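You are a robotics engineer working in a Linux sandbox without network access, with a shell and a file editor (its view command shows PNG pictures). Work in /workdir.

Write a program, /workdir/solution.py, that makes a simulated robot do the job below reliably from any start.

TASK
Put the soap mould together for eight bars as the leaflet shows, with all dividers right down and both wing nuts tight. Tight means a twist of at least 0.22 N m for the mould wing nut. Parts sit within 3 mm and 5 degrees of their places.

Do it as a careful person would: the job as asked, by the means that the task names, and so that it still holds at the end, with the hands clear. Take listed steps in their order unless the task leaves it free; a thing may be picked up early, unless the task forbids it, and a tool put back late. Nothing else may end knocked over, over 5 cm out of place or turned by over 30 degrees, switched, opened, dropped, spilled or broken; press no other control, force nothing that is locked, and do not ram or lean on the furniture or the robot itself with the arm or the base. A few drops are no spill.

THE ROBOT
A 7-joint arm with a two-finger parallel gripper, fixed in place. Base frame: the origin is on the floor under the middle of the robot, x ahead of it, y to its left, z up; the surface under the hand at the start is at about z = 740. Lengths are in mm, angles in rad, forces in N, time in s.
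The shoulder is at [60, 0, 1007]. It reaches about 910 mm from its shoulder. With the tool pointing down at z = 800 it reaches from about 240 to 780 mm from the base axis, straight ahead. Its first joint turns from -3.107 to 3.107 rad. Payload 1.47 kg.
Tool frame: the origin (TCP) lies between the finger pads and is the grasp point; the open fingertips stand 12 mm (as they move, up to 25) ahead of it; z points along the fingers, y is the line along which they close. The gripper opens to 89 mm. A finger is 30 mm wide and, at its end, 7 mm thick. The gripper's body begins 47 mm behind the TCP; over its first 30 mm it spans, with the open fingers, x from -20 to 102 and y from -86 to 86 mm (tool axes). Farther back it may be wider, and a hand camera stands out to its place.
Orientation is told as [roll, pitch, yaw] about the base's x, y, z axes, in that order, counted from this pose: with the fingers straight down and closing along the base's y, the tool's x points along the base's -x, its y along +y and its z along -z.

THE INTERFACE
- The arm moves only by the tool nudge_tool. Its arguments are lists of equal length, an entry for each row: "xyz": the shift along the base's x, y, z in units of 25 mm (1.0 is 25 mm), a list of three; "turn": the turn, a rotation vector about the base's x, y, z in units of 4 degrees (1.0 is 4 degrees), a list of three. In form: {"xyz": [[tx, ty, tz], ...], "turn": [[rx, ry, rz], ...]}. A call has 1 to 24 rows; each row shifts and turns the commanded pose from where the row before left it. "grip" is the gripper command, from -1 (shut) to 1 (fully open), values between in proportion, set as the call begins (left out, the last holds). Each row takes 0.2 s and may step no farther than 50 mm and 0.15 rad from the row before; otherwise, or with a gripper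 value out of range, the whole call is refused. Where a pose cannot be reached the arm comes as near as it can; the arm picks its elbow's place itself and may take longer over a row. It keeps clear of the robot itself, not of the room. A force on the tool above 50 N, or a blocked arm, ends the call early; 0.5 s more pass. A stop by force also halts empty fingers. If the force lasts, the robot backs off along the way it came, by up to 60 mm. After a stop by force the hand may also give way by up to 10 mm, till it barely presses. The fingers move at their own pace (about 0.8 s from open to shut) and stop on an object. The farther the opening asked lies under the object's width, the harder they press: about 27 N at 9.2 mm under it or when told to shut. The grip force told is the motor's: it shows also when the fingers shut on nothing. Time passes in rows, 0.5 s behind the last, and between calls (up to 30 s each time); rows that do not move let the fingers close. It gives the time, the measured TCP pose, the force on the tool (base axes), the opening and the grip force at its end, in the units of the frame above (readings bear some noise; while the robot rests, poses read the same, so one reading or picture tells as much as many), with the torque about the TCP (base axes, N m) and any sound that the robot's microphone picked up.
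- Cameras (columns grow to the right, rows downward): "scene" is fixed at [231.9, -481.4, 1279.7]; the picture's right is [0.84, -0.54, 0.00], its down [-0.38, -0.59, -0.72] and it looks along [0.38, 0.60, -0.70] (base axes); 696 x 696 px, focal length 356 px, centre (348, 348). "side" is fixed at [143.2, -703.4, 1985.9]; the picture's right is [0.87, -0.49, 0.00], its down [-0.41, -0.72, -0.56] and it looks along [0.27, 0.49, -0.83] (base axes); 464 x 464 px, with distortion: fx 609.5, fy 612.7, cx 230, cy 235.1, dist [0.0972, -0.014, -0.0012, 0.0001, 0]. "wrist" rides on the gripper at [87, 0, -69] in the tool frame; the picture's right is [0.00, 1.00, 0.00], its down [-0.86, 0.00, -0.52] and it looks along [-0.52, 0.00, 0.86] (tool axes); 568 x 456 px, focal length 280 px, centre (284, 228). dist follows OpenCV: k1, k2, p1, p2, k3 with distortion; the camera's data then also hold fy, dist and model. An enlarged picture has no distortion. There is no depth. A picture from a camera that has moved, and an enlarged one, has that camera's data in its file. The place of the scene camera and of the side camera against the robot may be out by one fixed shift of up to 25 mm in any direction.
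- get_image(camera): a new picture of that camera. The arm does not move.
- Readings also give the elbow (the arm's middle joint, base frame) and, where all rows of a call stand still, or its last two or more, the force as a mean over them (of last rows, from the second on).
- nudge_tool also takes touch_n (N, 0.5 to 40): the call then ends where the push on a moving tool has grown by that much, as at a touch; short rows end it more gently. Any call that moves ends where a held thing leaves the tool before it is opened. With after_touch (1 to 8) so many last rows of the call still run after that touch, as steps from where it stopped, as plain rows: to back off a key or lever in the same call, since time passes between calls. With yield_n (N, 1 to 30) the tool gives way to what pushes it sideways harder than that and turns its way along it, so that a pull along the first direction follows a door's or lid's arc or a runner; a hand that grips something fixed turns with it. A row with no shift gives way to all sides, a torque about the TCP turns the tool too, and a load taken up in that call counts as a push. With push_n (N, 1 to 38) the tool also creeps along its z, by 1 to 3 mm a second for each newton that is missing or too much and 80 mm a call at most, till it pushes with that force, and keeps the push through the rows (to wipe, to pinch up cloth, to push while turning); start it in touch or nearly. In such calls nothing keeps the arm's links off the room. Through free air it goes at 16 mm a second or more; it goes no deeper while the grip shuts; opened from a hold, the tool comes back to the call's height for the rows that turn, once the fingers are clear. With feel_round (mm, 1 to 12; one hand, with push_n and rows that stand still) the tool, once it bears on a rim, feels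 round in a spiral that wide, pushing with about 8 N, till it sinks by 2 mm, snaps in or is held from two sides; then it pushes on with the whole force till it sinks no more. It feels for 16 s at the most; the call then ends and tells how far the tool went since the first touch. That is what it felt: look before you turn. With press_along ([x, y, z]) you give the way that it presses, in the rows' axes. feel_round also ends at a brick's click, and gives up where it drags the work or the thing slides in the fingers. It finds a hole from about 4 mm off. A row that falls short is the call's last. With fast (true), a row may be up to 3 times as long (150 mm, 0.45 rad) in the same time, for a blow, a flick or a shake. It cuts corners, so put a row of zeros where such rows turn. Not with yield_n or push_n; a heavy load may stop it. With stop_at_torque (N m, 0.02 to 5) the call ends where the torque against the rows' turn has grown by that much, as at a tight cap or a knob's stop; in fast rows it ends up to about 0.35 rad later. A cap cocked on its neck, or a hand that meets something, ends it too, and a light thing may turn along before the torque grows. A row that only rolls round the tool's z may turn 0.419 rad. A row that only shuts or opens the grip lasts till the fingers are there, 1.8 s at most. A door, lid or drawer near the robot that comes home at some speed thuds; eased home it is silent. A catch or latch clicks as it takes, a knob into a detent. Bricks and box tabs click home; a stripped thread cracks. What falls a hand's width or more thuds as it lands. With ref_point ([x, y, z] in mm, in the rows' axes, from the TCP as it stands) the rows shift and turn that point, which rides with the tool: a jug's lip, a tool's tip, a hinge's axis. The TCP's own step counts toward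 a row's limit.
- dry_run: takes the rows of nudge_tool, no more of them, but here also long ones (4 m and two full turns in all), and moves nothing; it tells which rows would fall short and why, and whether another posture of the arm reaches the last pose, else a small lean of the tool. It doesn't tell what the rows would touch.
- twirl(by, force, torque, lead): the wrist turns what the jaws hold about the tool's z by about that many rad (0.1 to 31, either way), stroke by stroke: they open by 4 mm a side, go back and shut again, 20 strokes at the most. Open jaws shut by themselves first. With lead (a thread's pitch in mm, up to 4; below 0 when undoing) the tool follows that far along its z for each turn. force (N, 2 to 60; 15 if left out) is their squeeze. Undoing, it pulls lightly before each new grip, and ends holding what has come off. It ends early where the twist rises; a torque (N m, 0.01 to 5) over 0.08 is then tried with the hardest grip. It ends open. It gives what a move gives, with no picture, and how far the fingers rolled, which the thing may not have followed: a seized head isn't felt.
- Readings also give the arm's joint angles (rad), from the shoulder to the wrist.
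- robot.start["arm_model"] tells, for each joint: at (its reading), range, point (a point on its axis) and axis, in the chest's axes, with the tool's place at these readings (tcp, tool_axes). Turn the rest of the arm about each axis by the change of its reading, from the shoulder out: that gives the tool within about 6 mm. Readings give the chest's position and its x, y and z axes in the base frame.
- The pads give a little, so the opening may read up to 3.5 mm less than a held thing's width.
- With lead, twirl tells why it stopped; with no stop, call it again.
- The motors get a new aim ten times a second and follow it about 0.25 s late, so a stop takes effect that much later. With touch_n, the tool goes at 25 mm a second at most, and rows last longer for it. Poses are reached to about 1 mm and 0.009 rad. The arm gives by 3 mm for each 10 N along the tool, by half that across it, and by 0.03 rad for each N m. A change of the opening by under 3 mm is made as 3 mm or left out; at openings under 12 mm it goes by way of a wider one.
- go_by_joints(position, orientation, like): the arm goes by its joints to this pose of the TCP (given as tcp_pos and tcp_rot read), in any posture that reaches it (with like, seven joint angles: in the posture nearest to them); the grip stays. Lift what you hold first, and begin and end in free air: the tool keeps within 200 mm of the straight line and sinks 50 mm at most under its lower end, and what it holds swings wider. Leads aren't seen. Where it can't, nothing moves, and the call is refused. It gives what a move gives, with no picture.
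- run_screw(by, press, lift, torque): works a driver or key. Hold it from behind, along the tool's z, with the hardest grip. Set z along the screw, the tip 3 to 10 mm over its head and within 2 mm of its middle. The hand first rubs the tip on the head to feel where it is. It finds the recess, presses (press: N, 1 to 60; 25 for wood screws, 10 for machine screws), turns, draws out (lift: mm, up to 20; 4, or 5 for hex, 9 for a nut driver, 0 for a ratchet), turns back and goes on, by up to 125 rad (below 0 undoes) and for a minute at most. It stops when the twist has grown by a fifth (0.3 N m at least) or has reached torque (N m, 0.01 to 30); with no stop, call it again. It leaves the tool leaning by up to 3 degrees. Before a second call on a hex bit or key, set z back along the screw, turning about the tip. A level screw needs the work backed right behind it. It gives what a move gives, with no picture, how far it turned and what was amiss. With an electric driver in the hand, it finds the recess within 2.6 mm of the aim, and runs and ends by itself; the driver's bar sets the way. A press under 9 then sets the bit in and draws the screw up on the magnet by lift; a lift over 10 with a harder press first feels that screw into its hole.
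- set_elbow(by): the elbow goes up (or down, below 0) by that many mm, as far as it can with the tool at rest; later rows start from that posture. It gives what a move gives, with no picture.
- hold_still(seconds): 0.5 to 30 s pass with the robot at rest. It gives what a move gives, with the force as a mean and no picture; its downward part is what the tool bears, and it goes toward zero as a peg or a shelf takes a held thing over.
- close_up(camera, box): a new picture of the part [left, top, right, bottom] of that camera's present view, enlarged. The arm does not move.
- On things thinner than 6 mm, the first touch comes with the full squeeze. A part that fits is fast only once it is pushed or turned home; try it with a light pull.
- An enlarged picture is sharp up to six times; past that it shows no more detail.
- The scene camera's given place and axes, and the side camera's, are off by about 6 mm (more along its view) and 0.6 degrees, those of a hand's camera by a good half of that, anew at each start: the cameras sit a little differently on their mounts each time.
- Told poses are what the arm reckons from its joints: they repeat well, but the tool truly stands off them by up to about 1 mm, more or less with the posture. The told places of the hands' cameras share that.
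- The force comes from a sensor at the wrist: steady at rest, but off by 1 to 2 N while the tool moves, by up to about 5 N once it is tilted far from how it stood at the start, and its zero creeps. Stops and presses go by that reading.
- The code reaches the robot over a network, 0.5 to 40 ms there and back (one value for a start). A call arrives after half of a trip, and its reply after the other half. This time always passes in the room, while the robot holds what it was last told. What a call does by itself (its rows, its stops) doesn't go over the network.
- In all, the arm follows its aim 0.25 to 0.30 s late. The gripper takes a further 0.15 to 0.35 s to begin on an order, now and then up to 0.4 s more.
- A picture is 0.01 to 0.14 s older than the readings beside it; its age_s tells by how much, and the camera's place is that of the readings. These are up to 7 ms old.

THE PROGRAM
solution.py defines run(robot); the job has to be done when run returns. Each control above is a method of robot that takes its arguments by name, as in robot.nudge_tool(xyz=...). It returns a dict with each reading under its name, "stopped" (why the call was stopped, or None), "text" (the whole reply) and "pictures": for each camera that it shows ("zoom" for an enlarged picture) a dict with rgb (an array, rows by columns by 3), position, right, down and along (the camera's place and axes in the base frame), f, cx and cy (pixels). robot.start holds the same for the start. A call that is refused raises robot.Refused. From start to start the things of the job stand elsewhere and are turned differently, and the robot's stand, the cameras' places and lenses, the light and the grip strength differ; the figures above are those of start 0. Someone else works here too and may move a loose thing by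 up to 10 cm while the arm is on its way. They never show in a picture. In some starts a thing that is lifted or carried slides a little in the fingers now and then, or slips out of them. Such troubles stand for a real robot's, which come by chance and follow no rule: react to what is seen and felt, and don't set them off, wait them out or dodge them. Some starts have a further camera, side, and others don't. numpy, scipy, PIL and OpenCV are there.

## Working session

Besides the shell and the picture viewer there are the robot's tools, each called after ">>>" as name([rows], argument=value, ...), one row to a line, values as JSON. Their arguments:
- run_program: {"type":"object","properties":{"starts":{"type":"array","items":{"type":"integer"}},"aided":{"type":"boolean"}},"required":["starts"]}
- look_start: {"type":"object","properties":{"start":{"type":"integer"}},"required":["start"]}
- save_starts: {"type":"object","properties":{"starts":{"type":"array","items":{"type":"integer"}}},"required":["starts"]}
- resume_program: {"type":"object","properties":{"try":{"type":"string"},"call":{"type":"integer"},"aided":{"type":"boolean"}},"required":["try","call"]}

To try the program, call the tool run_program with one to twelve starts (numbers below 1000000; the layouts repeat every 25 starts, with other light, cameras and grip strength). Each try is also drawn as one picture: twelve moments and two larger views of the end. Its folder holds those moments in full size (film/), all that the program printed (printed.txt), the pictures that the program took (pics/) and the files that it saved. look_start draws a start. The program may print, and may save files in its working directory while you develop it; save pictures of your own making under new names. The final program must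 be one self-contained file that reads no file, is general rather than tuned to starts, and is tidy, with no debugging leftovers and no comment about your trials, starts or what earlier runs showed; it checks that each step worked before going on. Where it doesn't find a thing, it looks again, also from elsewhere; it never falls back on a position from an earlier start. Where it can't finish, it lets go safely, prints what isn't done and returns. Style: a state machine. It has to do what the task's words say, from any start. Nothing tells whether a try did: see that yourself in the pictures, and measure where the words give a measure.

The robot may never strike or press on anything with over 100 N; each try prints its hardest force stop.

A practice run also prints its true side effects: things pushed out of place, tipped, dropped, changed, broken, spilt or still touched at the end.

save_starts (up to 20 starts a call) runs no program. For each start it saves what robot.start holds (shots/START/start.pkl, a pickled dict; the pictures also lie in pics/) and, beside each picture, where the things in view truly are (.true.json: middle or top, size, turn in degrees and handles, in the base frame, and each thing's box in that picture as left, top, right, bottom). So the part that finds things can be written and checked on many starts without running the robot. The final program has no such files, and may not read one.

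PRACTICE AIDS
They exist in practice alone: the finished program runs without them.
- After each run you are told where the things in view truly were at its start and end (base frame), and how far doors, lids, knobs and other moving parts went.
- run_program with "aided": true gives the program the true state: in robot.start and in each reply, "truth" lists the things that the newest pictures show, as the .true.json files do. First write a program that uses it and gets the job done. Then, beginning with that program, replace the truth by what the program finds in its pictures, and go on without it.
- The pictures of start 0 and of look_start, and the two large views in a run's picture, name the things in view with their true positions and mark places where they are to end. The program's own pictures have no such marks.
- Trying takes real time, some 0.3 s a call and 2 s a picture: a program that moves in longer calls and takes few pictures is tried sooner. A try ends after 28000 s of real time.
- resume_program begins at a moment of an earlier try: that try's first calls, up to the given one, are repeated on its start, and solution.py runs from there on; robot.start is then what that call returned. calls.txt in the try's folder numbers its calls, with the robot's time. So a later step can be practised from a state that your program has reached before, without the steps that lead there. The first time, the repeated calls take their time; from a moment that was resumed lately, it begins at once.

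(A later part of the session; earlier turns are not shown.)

```bash
cd /workdir && sed -n 520,700p src/h_job.py && cat src/g_bench.py
```

```text
        expected, level = nut.middle, Relief(self.others(nut)).under(nut.middle)
        arm.grip(50)
        self.go(self.overhead(expected, level + 200))
        views = [self.close_view(nut, 90)]
        share = self.outline(views).search(nut, level)
        if share > 0.3 and norm((nut.middle - expected)[:2]) > 20:
            return self.study_nut
        if share < 0.6:
            return self.lose(nut)
        grasp = plan_nut_grasp(arm, nut, self.things)
        if grasp:
            self.go(shift(z=40) @ grasp.tool)
            views.append(self.close_view(nut))
            outline = self.outline(views)
            if outline.fit(nut, slack(3, 3, 3, 10, 10, 10), level) < 0.88 and outline.search(nut, level) < 0.7:
                return self.lose(nut)
            grasp = plan_nut_grasp(arm, nut, self.things, grasp.tool)
        self.nut_grasp = grasp
        return self.take_nut if grasp else self.lose(nut, "cannot be taken as it seems to lie")

    def take_nut(self):
        """Takes the nut with the fingertips right down on what it lies on."""
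        arm, nut, grasp = self.arm, self.nut, self.nut_grasp
        arm.grip(grasp.opening)
        self.go(shift(z=24) @ grasp.tool, 3)
        if arm.lower(21, 5, step=3):
            raise Trouble("the fingers met something beside the wing nut")
        arm.settle(shift(z=2) @ grasp.tool, 0.4)
        if arm.lower(4.5, 3, step=0.5):
            arm.line(shift(z=1.2) @ arm.aim)
        arm.grip(0)
        if abs(arm.opening - grasp.width + 0.5) > 2.5:
            raise Trouble("the fingers have not closed on the wing nut")
        nut.pose, nut.held, arm.holding = inv(arm.tool) @ nut.pose, True, True
        if not arm.line(shift(z=30) @ arm.aim, step=6, touch_n=15):
            raise Trouble("the wing nut is stuck")
        self.sight_nut(slack(2, 2, 2, 8, 8, 8))
        return self.carry_nut if grasp.for_screwing else self.put_nut_down

    def put_nut_down(self):
        arm, nut = self.arm, self.nut
        target = plan_nut_rest(arm, nut, self.things)
        if target is None:
            print("There is no room to set the wing nut down")
            return self.give_up
        self.go(shift(z=14) @ target)
        self.sight_nut(slack(2, 2, 2, 8, 8, 8))
        if not arm.lower(apply(arm.aim @ nut.pose, np.concatenate(NUT_PIECES))[:, 2].min() - TABLE_Z - 4, 4, step=3):
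            arm.lower(7, 3, step=0.6)
        nut.pose, nut.held, arm.holding = arm.tool @ nut.pose, False, False
        arm.grip(arm.opening + 14)
        arm.line(shift(z=50) @ arm.aim, step=10)
        return self.choose

    def sight_nut(self, freedom):
        """Fits the held nut to a picture; a poor fit leaves its pose as it was."""
        nut, before = self.nut, self.nut.pose
        if self.outline([self.close_view(nut)]).fit(nut, freedom) < 0.8:
            nut.pose = before

    def stud_hold(self, heading, height, offset=(0, 0)):
        """The tool's pose that holds the nut upright, this high over the tip of the stud."""
        top = apply(self.base.pose @ self.seat.pose, (*offset, self.seat.entry + height))
        axes = tool_axes(self.arm.bearing(top) + heading)
        return pose(top - axes @ self.nut.pose[:3, 3], axes)

    def carry_nut(self):
        arm, nut, heading = self.arm, self.nut, 110 * DEG
        self.go(self.stud_hold(heading, 8))
        if self.mould_in_doubt():
            return self.find_mould
        self.sight_nut(slack(1, 0.3, 1, 1, 3, 3))
        if nut.pose[2, 2] > -math.cos(7 * DEG):
            raise Trouble("the wing nut has tipped in the fingers")
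        for offset in HOLE_TRIES:
            arm.line(self.stud_hold(heading, 2, offset))
            arm.line(self.stud_hold(heading, -7, offset), step=0.8, touch_n=3)
            if arm.tool[2, 3] < self.stud_hold(heading, -3.3)[2, 3]:
                return self.start_nut
            arm.line(self.stud_hold(heading, 2, offset))
        raise Trouble("the wing nut does not find its stud")

    def twist(self, axis, angle, step=0.2, **options):
        """Turns the hand round the stud, clockwise from above for an angle above zero."""
        count = math.ceil(abs(angle) / step)
        return self.arm.follow([shift(*axis) @ spin(-EZ * angle * (k + 1) / count) @ shift(*-axis) @ self.arm.aim
                                for k in range(count)], **options)

    def start_nut(self):
        """Turns the nut under a light push until the thread has it."""
        arm, nut = self.arm, self.nut
        for _ in range(3):
            axis = apply(arm.tool, nut.pose[:3, 3])
            self.twist(axis, arm.heading(arm.tool) + 110 * DEG, push_n=4)
            arm.rest()
            arm.aim = arm.tool.copy()
            if not arm.line(shift(z=3) @ arm.aim, step=0.6, touch_n=4):
                self.leave_on_thread()
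                return self.screw
            self.twist(axis, arm.heading(arm.tool) - 110 * DEG)
            arm.lower(8, 3, step=0.8)
        raise Trouble("the wing nut does not take the thread")

    def leave_on_thread(self):
        arm, nut = self.arm, self.nut
        nut.pose, nut.held, arm.holding = arm.tool @ nut.pose, False, False
        self.axis = nut.pose[:3, 3].copy()

    def regrip(self):
        """Opens wide enough to pass the wings, goes back half a turn and takes the hub again."""
        arm = self.arm
        arm.grip(WING_SPAN + 10)
        level = apply(self.base.pose @ self.seat.pose, (0, 0, 2.5 + fingertip_reach(2 * HUB_RADIUS)))[2]
        arm.line(pose(np.r_[self.axis[:2], level], tool_axes(arm.bearing(self.axis) + arm.heading(arm.tool))))
        self.twist(self.axis, -math.pi, 0.35)
        arm.grip(0)
        if abs(arm.opening - 2 * HUB_RADIUS) > 4:
            if arm.opening < HUB_RADIUS:
                self.axis = None
                self.loose.remove(self.nut)
            raise Trouble("the fingers have not closed on the wing nut")

    def rejoin_nut(self):
        """Comes back over a nut that is on its thread, with the hand turned anew."""
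        arm = self.arm
        self.go(pose(self.axis + (0, 0, 60), tool_axes(arm.bearing(self.axis) - 60 * DEG - 20 * DEG * (self.effort % 3))))
        self.sight_mould()
        self.axis = apply(self.base.pose, self.seat.pose[:3, 3])
        return self.screw

    def screw(self):
        """Runs the nut down by half turns until the twist grows."""
        arm = self.arm
        for _ in range(24):
            self.regrip()
            before = arm.force
            if not self.twist(self.axis, math.pi, stop_at_torque=0.12):
                return self.tighten
            self.axis[:2] += np.clip(0.06 * (arm.force - before)[:2], -0.4, 0.4)
        raise Trouble("the wing nut does not come down")

    def tighten(self):
        arm, twists = self.arm, [0.0] * 3
        for _ in range(60):
            if arm.heading(arm.tool) < -115 * DEG:
                self.regrip()
            self.twist(self.axis, 3 * DEG)
            twists.append(arm.torque[2])
            if np.mean(twists[-4:]) > TIGHT:
                break
        else:
            raise Trouble("the wing nut does not get tight")
        self.settle_in(self.nut, self.seat, flat_pose(*apply(self.base.pose, self.seat.pose[:3, 3]), yaw_of(arm.tool)))
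        self.axis = None
        self.let_go(WING_SPAN + 10)
        return self.choose


def run(robot):
    Job(robot).run()
# ---------------------------------------------------------------- what is known of the table

WORK_AREA = ((190, -690), (900, 700))
SURVEY_SPOTS = ((-52, 480), (-34, 630), (-17, 400), (0, 630), (17, 400), (34, 630), (52, 480))
TALLEST_PART = TABLE_Z + RACK_FLOOR + SIDE.size[2]
PARTS = ((BAR, 2), (SIDE, 2), (END, 2), (LONG_DIVIDER, 1), (CROSS_DIVIDER, 3))

FIXED = np.full(6, 1e-6)
ON_TABLE = slack(3, 3, 0.4, 0.08, 0.08, 1)
IN_SEAT = slack(0.6, 0.6, 0.2, 0.3, 0.05, 0.3)
AT_REST = slack(4, 3, 3, 2, 1.5, 1.5)
LEVEL_IN_FINGERS = slack(0.5, 0.1, 0.001, 0.1, 0.001, 0.1)


def in_fingers(part):
    """How a held part can shift: in the plane of the pads, not across it."""
    across = np.abs(part.pose[1, :3])
    return np.r_[0.1 + 2 * (1 - across), (0.1 + 1.5 * across) * DEG]


def where_seen(part):
    """The freedom of a part seen before: one that stands or lies level keeps its height."""
    up = np.abs(part.pose[2, :3])
    if up.max() < math.cos(1.2 * DEG):
        return AT_REST
    return np.r_[0.3 + 4 * (1 - up), (0.4 + 1.5 * up) * DEG]


class Bench:
    """The things on the table as far as they are known, and the ways to look at them and to move among them."""

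    def __init__(self, robot):
        self.arm = Arm(robot)
        self.eye = Eye(robot.start["pictures"]["wrist"], self.arm.tool)
        self.lens = View(robot.start["pictures"]["wrist"], self.arm.tool, self.arm.opening)
        self.grey = self.lens.grey()
        self.base, self.fixtures, self.loose, self.seats = None, [TABLE], [], mould_seats()

    @property
    def placed(self):
        return [seat.part for seat in self.seats if seat.part]

    @property
    def boards(self):
        return [part for part in self.placed if part.shape is not NUT]

    @property
    def unsecured(self):
        """The boards that could come out of the mould: a clamp bar keeps in all that is under it."""
        return [part for part in self.boards if part.shape is BAR] or self.boards

    @property
    def things(self):
        return [thing for thing in self.fixtures + [self.base] + self.placed + self.loose if thing and not thing.held]

    @property
    def load(self):
        return next((part for part in self.loose if part.held), None)

    def others(self, *bodies):
        return [thing for thing in self.things if thing is not TABLE and thing not in bodies]

    # -- moving

    def go(self, target, margin=10.0):
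        """Takes the hand and its load to the pose, over everything on the way and where possible not over the mould."""
        arm, load = self.arm, self.load
        points = skin(np.r_[finger_boxes(arm.opening), HAND_BOXES[:5]])
        if load:
            points = np.r_[points, apply(load.pose, skin(load.shape.hull))]
        relief, options = Relief(self.others(), margin), []
        floor = TABLE_Z if gap(arm.aim, target)[0] < 40 else TALLEST_PART
        for detour, distances in enumerate(((340, 560), (300, 300), (400, 400), (500, 500), (600, 600))):
            way = arm.route(target, 0, distances)
            poses = [tool for start, stop in zip(way, way[1:] + [target]) for tool in arm.between(start, stop, 10, 0.06)]
            height = max(tool[2, 3] + np.max(np.maximum(relief.under(at), floor) + margin - at[:, 2])
                         for tool in poses for at in [apply(tool, points)])
            inside = np.abs(apply(inv(self.base.pose), [tool[:3, 3] for tool in poses])) if load else np.ones((1, 3))
            exposure = np.sum(np.all(inside[:, :2] < (END_X + 10, GROOVE_Y + 20), axis=1)) if load else 0
            options.append((height + 4 * exposure + 0.3 * len(poses) + 5 * (detour > 0), height, distances))
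        _, height, distances = min(options)
        arm.travel(arm.route(target, height, distances), target)

    def overhead(self, point, height):
        """The tool's pose at which the camera, at this height, looks down on the point as steeply as the wrist allows."""
        arm, mount = self.arm, self.eye.mount
        for pitch in np.linspace(CAMERA_TILT, 0, 8):
            axes = tool_axes(arm.bearing(point), pitch)
            sight = axes @ mount[:3, 2]
            camera = np.r_[point[:2], TABLE_Z] + sight * (height - TABLE_Z) / sight[2]
            values = arm.polar(pose(camera - axes @ mount[:3, 3], axes))
            values[1] = max(values[1], 290)
            if arm.wrist(arm.from_polar(values))[0] > 0.3:
                break
        return arm.eased(values)

    # -- looking

    def view_from(self, tool):
        self.go(tool)
        return self.arm.look()

    def scan_table(self, mirrored=False):
        """Views of the whole table; mirrored, the near and the far viewpoints change places."""
        spots = [self.arm.shoulder + (1030 - distance if mirrored else distance) * rot(EZ * bearing * DEG)[:, 0]
                 for bearing, distance in SURVEY_SPOTS]
        views = [self.view_from(self.overhead(spot, 1170)) for spot in spots]
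        self.grey = np.median([view.grey() for view in views], axis=0)
        return views

    def scan_round(self, point, height=1090.0):
        """Views of the surroundings of a point from four sides."""
        turn = rot(EZ * self.arm.bearing(point))
        return [self.view_from(self.overhead(point + turn @ (out, aside, 0), height))
                for out, aside in ((-90, -70), (50, -90), (70, 70), (-70, 90))]

    def close_view(self, body, span=64.0):
        """An enlarged picture round a small thing, some `span` mm high."""
        arm, lens = self.arm, self.lens
        frame = arm.tool @ body.pose if body.held else body.frame
        point = apply(inv(arm.tool @ self.eye.mount) @ frame, body.shape.middle)
        half = min(max(span * lens.f / point[2], lens.height / 6), lens.height) / 2
        half = np.array([half * lens.width / lens.height, half])
        middle = np.clip(lens.pixels(point), half, (lens.width, lens.height) - half)
        return arm.look(np.r_[middle - half, middle + half])

    def outline(self, views):
        return NutOutline(self.eye, views, self.grey, self.things)

    def find(self, search, shape, attitudes, area, tries=1):
        """The part of this shape that the views bear out best, or None."""
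        found = []
        for attitude in attitudes:
            frames = []
            for score, frame in search.rectangles(shape, attitude, area):
                if len(frames) < tries and score > 0.25 and all(
                        norm(apply(frame, shape.middle) - apply(other, shape.middle)) > 12 for other in frames):
                    frames.append(frame)
                    up = np.round(np.abs(attitude.face[2]))
                    turns = [np.eye(4), turned_over(shape, up)]
                    if attitude.spans[0]:
                        turns += [turn @ turned_over(shape, EX) for turn in turns]
                    part, freedom = Body(shape, frame), AT_REST if attitude.spans[0] else slack(3, 2, 1, 0.3, 1, 1)
                    match = self.eye.best_fit(search.views, part, [frame @ turn for turn in turns], freedom,
                                              search.known, (3, 2, 1.5))
                    if match.convincing:
                        found.append((score + match.share, part))
        return max(found, key=lambda entry: entry[0], default=(0, None))[1]

    def find_base(self, views):
        """The pose of the base, or None."""
        level = TABLE_Z + BASE_HEIGHT
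        known = [thing for thing in self.fixtures + self.loose if thing is not TABLE]
        candidates = Search(self.eye, views, known).rectangles(BASE, Attitude(np.eye(3), (level, level)), WORK_AREA)
        base = Body(BASE, candidates[0][1])
        match = self.eye.fit(views, {base: ON_TABLE * 3}, known, (8, 5, 4, 3))[base]
        return flat_pose(*base.pose[:2, 3], level, yaw_of(base.pose)) if match.share > 0.4 else None

    def calibrate(self, views):
        """Fits the camera's seat on the hand to the fingers and to views of the bare base; tells whether they then agree."""
        free = {self.base: slack(10, 10, 0.1, 0.02, 0.02, 2)}
        self.eye.fit(views, free, (), (18, 15, 12, 9, 7, 5, 3, 2, 1.2), slack(4, 4, 4, 0.5, 0.5, 0.5))
        self.arm.grip(0)
        self.eye.centre_on_fingers(self.arm.look())
        matches = self.eye.fit(views, free, (), (2, 1.2, 0.8), slack(4, 0.05, 4, 0.5, 0.5, 0.5))
        return matches[self.base].share > 0.87

    def find_parts(self, views):
        """Finds the leaflet, the racks and the parts as they are laid out."""
        search, upright = Search(self.eye, views, [self.base]), np.eye(3)
        frame = search.leaflet(((680, -500), (1100, 500)))
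        if frame is not None:
            self.fixtures.append(Body(LEAFLET, frame))
            search.add(self.fixtures[-1])
        for shape, count in PARTS:
            top = TABLE_Z + shape.size[2]
            heights = {BAR: (top, top), SIDE: (top, top + RACK_FLOOR)}.get(shape, (top + RACK_FLOOR,) * 2)
            for _ in range(count):
                part = self.find(search, shape, [Attitude(upright, heights, (0, 0.04 * (shape is SIDE), math.pi))], WORK_AREA, 2)
                if part:
                    self.loose.append(part)
                    search.add(part)
        self.loose += [Body(NUT, pose(place - NUT.middle)) for _, place in search.brass_spots(WORK_AREA)[:2]]
        for rack, shapes in ((LONG_RACK, [LONG_DIVIDER]), (SHORT_RACK, [END, CROSS_DIVIDER])):
            boards = [part.pose for part in self.loose if part.shape in shapes]
            if boards:
                place = np.median([board[:2, 3] for board in boards], axis=0)
                self.fixtures.append(Body(rack, flat_pose(*place, TABLE_Z + RACK_FLOOR, yaw_of(boards[0]))))

    def find_stray(self, views, shape, area):
        """Looks for a part that may rest in any way, on the table or on other things."""
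        search = Search(self.eye, views, self.others())
        if shape is NUT:
            taken = [thing.middle for thing in self.things if thing.shape is NUT]
            return next((Body(NUT, pose(place - NUT.middle)) for _, place in search.brass_spots(area)
                         if all(norm((place - other)[:2]) > 18 for other in taken)), None)
        _, thickness, height = shape.size
        attitudes = [Attitude(rot(EX * math.pi / 2), (TABLE_Z + thickness, TABLE_Z + 110), (1.1, 0.8, math.pi)),
                     Attitude(np.eye(3), (TABLE_Z + 0.8 * height, TABLE_Z + 135), (0.6, 0.7, math.pi))]
        return self.find(search, shape, attitudes, area, 3)

    def sight_mould(self, views=None):
        """Fits the mould and a held board to a new picture, or to these; gives the matches."""
        views, load = views or [self.arm.look()], self.load
        held = {load: FIXED} if load and load.shape is not NUT else {}
        clear = dict.fromkeys(held, LEVEL_IN_FINGERS) if load and load.shape.colour != "wood" else held
        before = {body: body.pose for body in [self.base, *self.boards, *held]}
        self.eye.fit(views, {self.base: ON_TABLE, **dict.fromkeys(self.boards, FIXED), **held}, self.things, (4, 2.5, 1.5))
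        matches = self.eye.fit(views, {self.base: ON_TABLE, **dict.fromkeys(self.boards, IN_SEAT), **clear},
                               self.things, (1.2, 0.8, 0.6))
        for body, match in matches.items():
            if match.belied:
                body.pose = before[body]
        return matches

    def mould_match(self, matches):
        """The match of the base and the boards in it, taken as one."""
        own = [matches[body] for body in [self.base] + self.boards]
        return Match(sum(match.seen for match in own), sum(match.found for match in own))

    def mould_stands(self):
        matches = self.sight_mould()
        return self.mould_match(matches).share > 0.6 and not any(
            matches[part].doubtful if part.shape is SIDE else matches[part].belied for part in self.unsecured)

    def sides_stand(self, lean):
        """Whether a picture shows that neither long side is pushed outwards by more than this at its top."""
        view = self.arm.look()
        for part in self.placed[:2]:
            side = Body(SIDE, part.frame)
            match = self.eye.best_fit([view], side, [part.frame @ shift(y=-out) for out in (0, 3, 6)],
                                      slack(1, 2, 0.3, 0.1, 0.05, 0.1), self.others(part) + [self.load], (2.5, 1.5, 0.8))
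            if match.convincing and change_between(part.frame, side.pose)[1] < -lean:
                return False
        return True

    def sight_load(self):
        """Fits the held board to a picture and gives the match; a poor fit leaves its pose as it was."""
        load, before = self.load, self.load.pose
        match = self.eye.fit([self.arm.look()], {load: in_fingers(load)}, self.things, (3, 1.5, 0.8))[load]
        if not match.convincing:
            load.pose = before
        return match
```

```bash
cd /workdir && cat src/f_plan.py src/f_plan_nut.py
```

```text
# ---------------------------------------------------------------- planning grasps

TABLE = Body(Shape("table", "grey", (30, 30, 30)), pose((0, 0, TABLE_Z)))
TABLE.shape.solids = box(-2000, 2000, -2000, 2000, -100, 0)[None]
REACH_MARGIN = 10.0
STANDOFF = 55.0
STEEPEST_LEAN = 66 * DEG


@dataclass(eq=False)
class Seat:
    """A place in the mould, in the frame of the base; a part meets it `entry` mm before it is home."""
    name: str
    shape: Shape
    pose: np.ndarray
    entry: float
    part: Body = None


def mould_seats():
    """The seats in the order of the leaflet."""
    quarter, bar_top = math.pi / 2, WALL_HEIGHT + BAR_THICKNESS
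    return ([Seat("a long side", SIDE, flat_pose(0, y, WALL_HEIGHT, yaw), GROOVE_DEPTH)
             for y, yaw in ((-GROOVE_Y, 0), (GROOVE_Y, math.pi))]
            + [Seat("a short end", END, flat_pose(x, 0, WALL_HEIGHT, yaw), WALL_HEIGHT)
               for x, yaw in ((-END_X, -quarter), (END_X, quarter))]
            + [Seat("the long divider", LONG_DIVIDER, flat_pose(0, 0, WALL_HEIGHT), WALL_HEIGHT)]
            + [Seat("a cross divider", CROSS_DIVIDER, flat_pose(x, 0, WALL_HEIGHT, quarter), WALL_HEIGHT)
               for x in CROSS_X]
            + [Seat("a clamp bar", BAR, flat_pose(x, 0, bar_top, quarter), STUD_HEIGHT - WALL_HEIGHT)
               for x in (-STUD_X, STUD_X)]
            + [Seat("a wing nut", NUT, flat_pose(x, 0, bar_top), STUD_HEIGHT - bar_top) for x in (-STUD_X, STUD_X)])


def separation(frame, solids, other_frame, other_solids):
    """A lower bound on the distance between two sets of boxes; below zero where they overlap."""
    own, other = frame[:3, :3].T, other_frame[:3, :3].T
    crossed = np.cross(own[:, None], other[None]).reshape(-1, 3)
    axes = np.r_[own, other, unit(crossed[np.linalg.norm(crossed, axis=1) > 0.05])]
    (middle, half), (other_middle, other_half) = (
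        (apply(f, boxes.mean(axis=1)) @ axes.T, (boxes[:, 1] - boxes[:, 0]) / 2 @ np.abs(axes @ f[:3, :3]).T)
        for f, boxes in ((frame, solids), (other_frame, other_solids)))
    return (np.abs(middle[:, None] - other_middle) - half[:, None] - other_half).max(axis=2).min()


def clearance(frame, solids, bodies):
    return min((separation(frame, solids, body.frame, body.shape.solids) for body in bodies), default=math.inf)


def hand_clearance(tool, opening, bodies):
    return clearance(tool, np.r_[finger_boxes(opening), HAND_BOXES], bodies)


def strain(arm, tool, rise):
    """How awkward it is for the arm to work at a pose and `rise` mm above it; infinite where it cannot."""
    lean = math.atan2(norm(tool[:2, 2]), -tool[2, 2])
    if lean > STEEPEST_LEAN:
        return math.inf
    spare = min(arm.spare_reach(tool), arm.spare_reach(shift(z=rise) @ tool))
    if spare < REACH_MARGIN:
        return math.inf
    bend, twist = arm.wrist(tool)
    if bend < LEAST_BEND or abs(twist) > MOST_TWIST:
        return math.inf
    return (max(0.0, 30 - spare) / 10 + max(0.0, abs(twist) - 2.6) * 12 + 0.1 * abs(twist) + max(0.0, 0.4 - bend) * 12
            + max(0.0, lean - 48 * DEG) / (4 * DEG))


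def cheapest(options, surcharge):
    """Of (cost, option) pairs the option that is cheapest once a surcharge, dear to work out, is added."""
    best = math.inf, None
    for cost, option in sorted(options, key=lambda pair: pair[0]):
        if cost >= best[0]:
            break
        best = min(best, (cost + surcharge(option), option), key=lambda pair: pair[0])
    return best[1]


@dataclass(eq=False)
class Grasp:
    """The tool's pose in the part's frame as the fingers close, and once they have drawn the part square."""
    closing: np.ndarray
    holding: np.ndarray
    width: float
    play: float
    cost: float

    @property
    def opening(self):
        return self.width + 2 * self.play

    def crowding(self, tool, around):
        """The cost of what is near the hand at this pose of the tool and on its way there."""
        room = min(hand_clearance(tool @ shift(z=-back), self.opening, around) for back in (0, STANDOFF))
        return max(0.0, 5 - room) / 2 if room > 1 else math.inf


def grasp_from_above(width, offset, depth, yaw, pitch, roll=0.0, play=7.0, cost=0.0):
    tip = (offset, 0, 15.5 * abs(math.sin(pitch)) - depth)
    closing, holding = (pose(tip, tool_axes(yaw, pitch, lean)) @ shift(z=-fingertip_reach(width)) for lean in (roll, 0))
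    return Grasp(closing, holding, width, play, cost + abs(pitch) / (6 * DEG) + abs(roll) / (4 * DEG) + (7 - play) / 2)


@functools.cache
def seating_grasps(shape):
    """Ways to hold a part by its faces so that it can go into the mould with an end or a notch in the camera's view.

    The offsets count away from the camera's side.
    """
    offsets = {SIDE: (0, -25, 25, -50, 50, -75, 75), LONG_DIVIDER: (-20, -35, 0, 25, -60, 50),
               BAR: (0, -20, 20, -40, 40)}.get(shape, (22, 17, 28, 11, -24, -32))
    depths = (11, 16) if shape is BAR else (28, 21)
    rolls = (0, -8, 8, -16, 16) if shape is BAR else (0,)
    return [grasp_from_above(shape.size[1], -offset * math.cos(yaw), depth, yaw, pitch * DEG, roll * DEG, play,
                             0.7 * rank + 3 * (depth != depths[0]))
            for (rank, offset), depth, yaw, pitch, roll, play in itertools.product(
                enumerate(offsets), depths, (0, math.pi), (0, 8, -8, 16, -16, 24, 32, 40, 48), rolls, (7, 3.5))]


@functools.cache
def shifting_grasps(shape):
    """Ways to hold a part from any of its four long faces, only to set it down in another way."""
    result = []
    for quarters in range(4):
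        stance = turned_over(shape, EX, quarters * math.pi / 2)
        length, width, height = np.abs(stance[:3, :3] @ shape.size)
        top = stance @ shift(*shape.middle + EZ * height / 2)
        if shape is BAR and quarters % 2:
            top, width = shift(z=(width - BAR_THICKNESS) / 2) @ top, BAR_THICKNESS
        for offset, yaw, pitch, depth, play in itertools.product(
                (0, -0.15, 0.15, -0.3, 0.3), (0, math.pi), (0, -12, 12, -28, 28, -45, 45),
                (min(height - 1.2, 26), min(height / 2, 14)) if height > 6 else (height - 1.2,), (7, 3.5)):
            grasp = grasp_from_above(width, offset * length, depth, yaw, pitch * DEG, 0, play,
                                     abs(offset) * length / 15 + 3 * (depth < min(height - 2, 20)))
            result.append(replace(grasp, closing=top @ grasp.closing, holding=top @ grasp.holding))
    return [grasp for grasp in result if separation(grasp.closing, HAND_BOXES, np.eye(4), shape.hull) > 3]


@dataclass(eq=False)
class Plan:
    """Takes the part, thought of as turned by one of its symmetries, into a seat or else through poses to rest."""
    part: Body
    symmetry: np.ndarray
    grasp: Grasp
    seat: Seat = None
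    rest: list = None
    regrips: int = 0


def plan_seating(arm, base, parts, seats, things):
    """The easiest way to bring one of the parts into one of the seats, or None."""
    shape, options = seats[0].shape, []
    for grasp in seating_grasps(shape):
        puts = [(strain(arm, base.pose @ seat.pose @ grasp.holding, seat.entry + 10), seat) for seat in seats]
        for part, turn in itertools.product(parts, symmetries(shape)):
            take = grasp.cost + strain(arm, part.frame @ turn @ grasp.closing, 40)
            options += [(take + put, Plan(part, turn, grasp, seat)) for put, seat in puts]

    def crowding(plan):
        around, grasp = [thing for thing in things if thing is not plan.part], plan.grasp
        cost = grasp.crowding(plan.part.frame @ plan.symmetry @ grasp.closing, around)
        return cost + (cost < math.inf and grasp.crowding(base.pose @ plan.seat.pose @ grasp.holding, around))
    return cheapest(options, crowding)


def table_spots(arm, things):
    """Places within easy reach and not far beyond the racks, which stand well inside the table's edges."""
    sideways = [thing.middle[1] for thing in things if thing.shape in (BASE, LONG_RACK, SHORT_RACK)]
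    spots = [np.r_[arm.shoulder[:2] + distance * np.array([math.cos(bearing), math.sin(bearing)]), TABLE_Z]
             for bearing in np.arange(-56, 57, 7) * DEG for distance in (330, 400, 470, 540, 610)]
    return [spot for spot in spots if spot[0] > 340 and min(sideways) - 200 < spot[1] < max(sideways) + 200]


def free_spots(arm, things, count):
    """The places that have the most room round them."""
    relief = Relief(things)
    room = ndimage.distance_transform_edt(relief.heights <= TABLE_Z + 1) * relief.CELL
    return sorted(table_spots(arm, things), key=lambda spot: -room[tuple(relief.cell_of(spot))])[:count]


def resting(frame, shape, level):
    """The pose raised or lowered until the shape rests on the level."""
    return shift(z=level - apply(frame, corners(shape.bounds))[:, 2].min()) @ frame


def plan_standing(arm, shape, grasp, things):
    """The tool's pose that stands a held board on a free spot near by."""
    around, options = [thing for thing in things if thing is not TABLE], []
    for spot, yaw in itertools.product(free_spots(arm, things, 14), np.arange(12) * math.pi / 6):
        rest = resting(flat_pose(*spot, yaw), shape, TABLE_Z)
        tool, room = rest @ grasp.holding, clearance(rest, shape.solids, around)
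        options.append((strain(arm, tool, 100) + max(0.0, 40 - room) / 2 + gap(tool, arm.aim)[0] / 150
                        + abs(arm.heading(tool) - arm.heading(arm.aim)), tool))
    tool = cheapest(options, lambda option: grasp.crowding(option, around))
    if tool is None:
        raise Trouble("there is no room to stand the %s on the table" % shape.name)
    return tool


def propping(shape, slot, width):
    """Poses in which a divider, set on end into a wide slot, leans more and more until the pegs hold it."""
    half = shape.size[1] / 2
    most = math.atan((width - 1.65 * half) / PEG_HEIGHT)
    for lean in np.linspace(most / 2, most, 10):
        yield slot @ shift(y=PEG_HEIGHT / 2 * math.tan(lean), z=half * math.sin(lean)) @ spin(EX * lean)


def rests(arm, shape, things):
    """Ways to leave a part, each with its cost: upright, on end or flat.

    A divider is too thin to stand, so it is propped on end in a rack.
    """
    quarter, to_middle = math.pi / 2, shift(*-shape.middle)
    attitudes = [(spin(EX * side * quarter), 9) for side in (-1, 1)]
    if shape not in DIVIDERS:
        attitudes += [(spin(EY * side * quarter), 3) for side in (-1, 1)] + [(np.eye(4), 0)]
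    for (rank, spot), (attitude, cost), yaw in itertools.product(
            enumerate(free_spots(arm, things, 10)), attitudes, np.arange(8) * math.pi / 4):
        frame = flat_pose(*spot, arm.bearing(spot) + yaw) @ attitude @ to_middle
        yield cost + rank / 4, [resting(frame, shape, TABLE_Z)]
    racks = [thing for thing in things if thing.shape in WIDE_SLOTS and shape in DIVIDERS]
    for rack, row, side, lean, end, edge in itertools.product(racks, *[(-1, 1)] * 5):
        x, y, width = WIDE_SLOTS[rack.shape]
        slot = rack.pose @ flat_pose(row * x, side * y, 0, (lean + 1) * quarter)
        on_end = shift(z=shape.size[0] / 2) @ spin(EZ * (edge + 1) * quarter) @ spin(EY * end * quarter) @ to_middle
        yield 3 + (15 - width) / 2, [foot @ on_end for foot in propping(shape, slot, width)]


def plan_shifting(arm, base, part, seats, things, held=None):
    """A way to set the part down so that it can then be seated, or at least lies flat and free; None if none."""
    around, shape = [thing for thing in things if thing is not part], part.shape
    takes = [(0.0, held)] if held else [(grasp.cost + strain(arm, part.frame @ grasp.closing, 40), grasp)
                                        for grasp in shifting_grasps(shape)]
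    if not held:
        takes = [(cost + grasp.crowding(part.frame @ grasp.closing, around), grasp)
                 for cost, grasp in takes if cost < math.inf]
    takes = [take for take in sorted(takes, key=lambda take: take[0])[:40] if take[0] < math.inf]
    others = [thing for thing in around if thing is not TABLE]
    options, outlook = [], {}
    for rest_cost, rest in rests(arm, shape, around):
        ends = rest[::max(1, len(rest) - 1)]
        near = [thing for thing in others if len(rest) == 1 or thing.shape not in WIDE_SLOTS]
        if min(clearance(frame, shape.solids, near) for frame in ends) > (30 if len(rest) == 1 else 12):
            options += [(cost + rest_cost + max(strain(arm, frame @ grasp.holding, 40) for frame in ends),
                         Plan(part, np.eye(4), grasp, rest=rest)) for cost, grasp in takes]

    def surcharge(plan):
        rest, grasp = plan.rest, plan.grasp
        if outlook.get(id(rest)) == math.inf:
            return math.inf
        cost = max(grasp.crowding(frame @ grasp.holding, around) for frame in (rest[0], rest[-1]))
        if cost < math.inf and id(rest) not in outlook:
            if abs(rest[-1][2, 1]) > 0.99:
                outlook[id(rest)] = 12.0
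            else:
                outlook[id(rest)] = 0.0 if plan_seating(arm, base, [Body(shape, rest[-1])], seats, around) else math.inf
        return cost + outlook.get(id(rest), 0.0)
    return cheapest(options, surcharge)


# ---------------------------------------------------------------- planning for the wing nuts

STAND_UP_PITCH = 63 * DEG


@dataclass
class NutGrasp:
    """How a nut is taken, and whether it can be screwed on that way or has to be set down again."""
    tool: np.ndarray
    width: float
    for_screwing: bool
    play: float = 5.0

    @property
    def opening(self):
        return self.width + 2 * self.play


def stands(frame):
    return frame[2, 2] > math.cos(12 * DEG)


def nut_grasps(frame):
    """Ways to take a nut from where it rests, with their cost."""
    level = apply(frame, np.concatenate(NUT_PIECES))[:, 2].min()
    holds = [(EX, TIP_HEIGHT, WING_SPAN), (EY, 5.0, 2 * HUB_RADIUS) if stands(frame) else (EZ, NUT.middle[2], NUT.size[2])]
    for (across, height, width), flip, pitch, roll, aside in itertools.product(
            holds, (-1, 1), (0, -3, -10, 10, -20, 20, -30, 30), (0, -7, 7), (0, -7, 7, -11, 11, -14, 14)):
        closing, point = frame[:3, :3] @ across, apply(frame, (0, 0, height))
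        flat, droop = closing * (1, 1, 0), max(0.0, width / 2 * abs(closing[2]) - 1.3) * (across is EX)
        if norm(flat) < 0.88:
            continue
        width *= norm(flat) if across is EX else 1
        axes = tool_axes(math.atan2(flat[1], flat[0]) + flip * math.pi / 2, pitch * DEG, roll * DEG)
        axes = rot(0.07 * np.cross(flat, closing)) @ axes
        for_screwing = across is EY and pitch == roll == aside == 0
        for_tipping = across is EX and aside == -7 and pitch <= 0 and axes[:, 0] @ frame[:3, 2] > 0.7
        cost = 0 if for_screwing or for_tipping else 8 + abs(aside) / 2
        tool = pose(point - axes @ (aside, 0, fingertip_reach(width)), axes)
        lowest = apply(tool, corners(box(-15.5, 15.5, -width / 2 - 7, width / 2 + 7, 0, fingertip_reach(width))))
        depth = (lowest[:, 2].min() - level) / -axes[2, 2]
        if depth - droop > 1.8:
            cost += abs(pitch + 2) / 6 + abs(roll) / 4 + max(0.0, 4 - depth + droop)
            for play in (5.0, 2.5):
                yield cost + 5 - play, NutGrasp(tool @ shift(z=depth), width, for_screwing, play)


def plan_nut_grasp(arm, nut, things, like=None):
    """The best way to take the nut, or None; a way `like` an earlier one is preferred."""
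    around = [thing for thing in things if thing not in (nut, TABLE)]
    options = [(cost + strain(arm, grasp.tool, 40) + (0 if like is None else gap(like, grasp.tool)[1] / 3), grasp)
               for cost, grasp in nut_grasps(nut.pose)]
    for cost, grasp in sorted(options, key=lambda option: option[0]):
        if cost < math.inf and min(hand_clearance(shift(z=rise) @ grasp.tool, grasp.opening, around)
                                   for rise in (2.5, 30)) > 1.5:
            return grasp
    return None


def plan_nut_rest(arm, nut, things):
    """The tool's pose that sets the held nut down on a free spot: tipped up onto its hub, or level."""
    around = [thing for thing in things if thing not in (nut, TABLE)]
    here, hub_stands_out, options = arm.aim @ nut.pose, nut.pose[0, 3] < -16, []
    for spot, heading in itertools.product(table_spots(arm, things), np.arange(-105, 106, 15) * DEG):
        axes = tool_axes(arm.bearing(spot) + heading)
        if hub_stands_out and tool_axes(0, STAND_UP_PITCH)[2] @ nut.pose[:3, 2] > math.cos(36 * DEG) > here[2, 2]:
            axes = axes @ rot(EY * STAND_UP_PITCH)
        else:
            axis = axes @ nut.pose[:3, 2]
            wanted = EZ if here[2, 2] > 0.7 else unit(axis * (1, 1, 0))
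            axes = rot(unit(np.cross(axis, wanted)) * math.acos(min(axis @ wanted, 1))) @ axes
        tool = set_down(pose(spot, axes @ nut.pose[:3, :3]), TABLE_Z) @ inv(nut.pose)
        options.append((strain(arm, tool, 40) + norm(spot[:2] - here[:2, 3]) / 150 + abs(norm(spot[:2]) - 540) / 150
                        + abs(heading - arm.heading(arm.aim)) / 3, tool))

    def crowding(tool):
        room = min(hand_clearance(tool, 60, around), clearance(tool @ nut.pose, NUT.solids, around) - 30)
        return max(0, 50 - room) / 10 if room > 10 else math.inf
    return cheapest(options, crowding)
```

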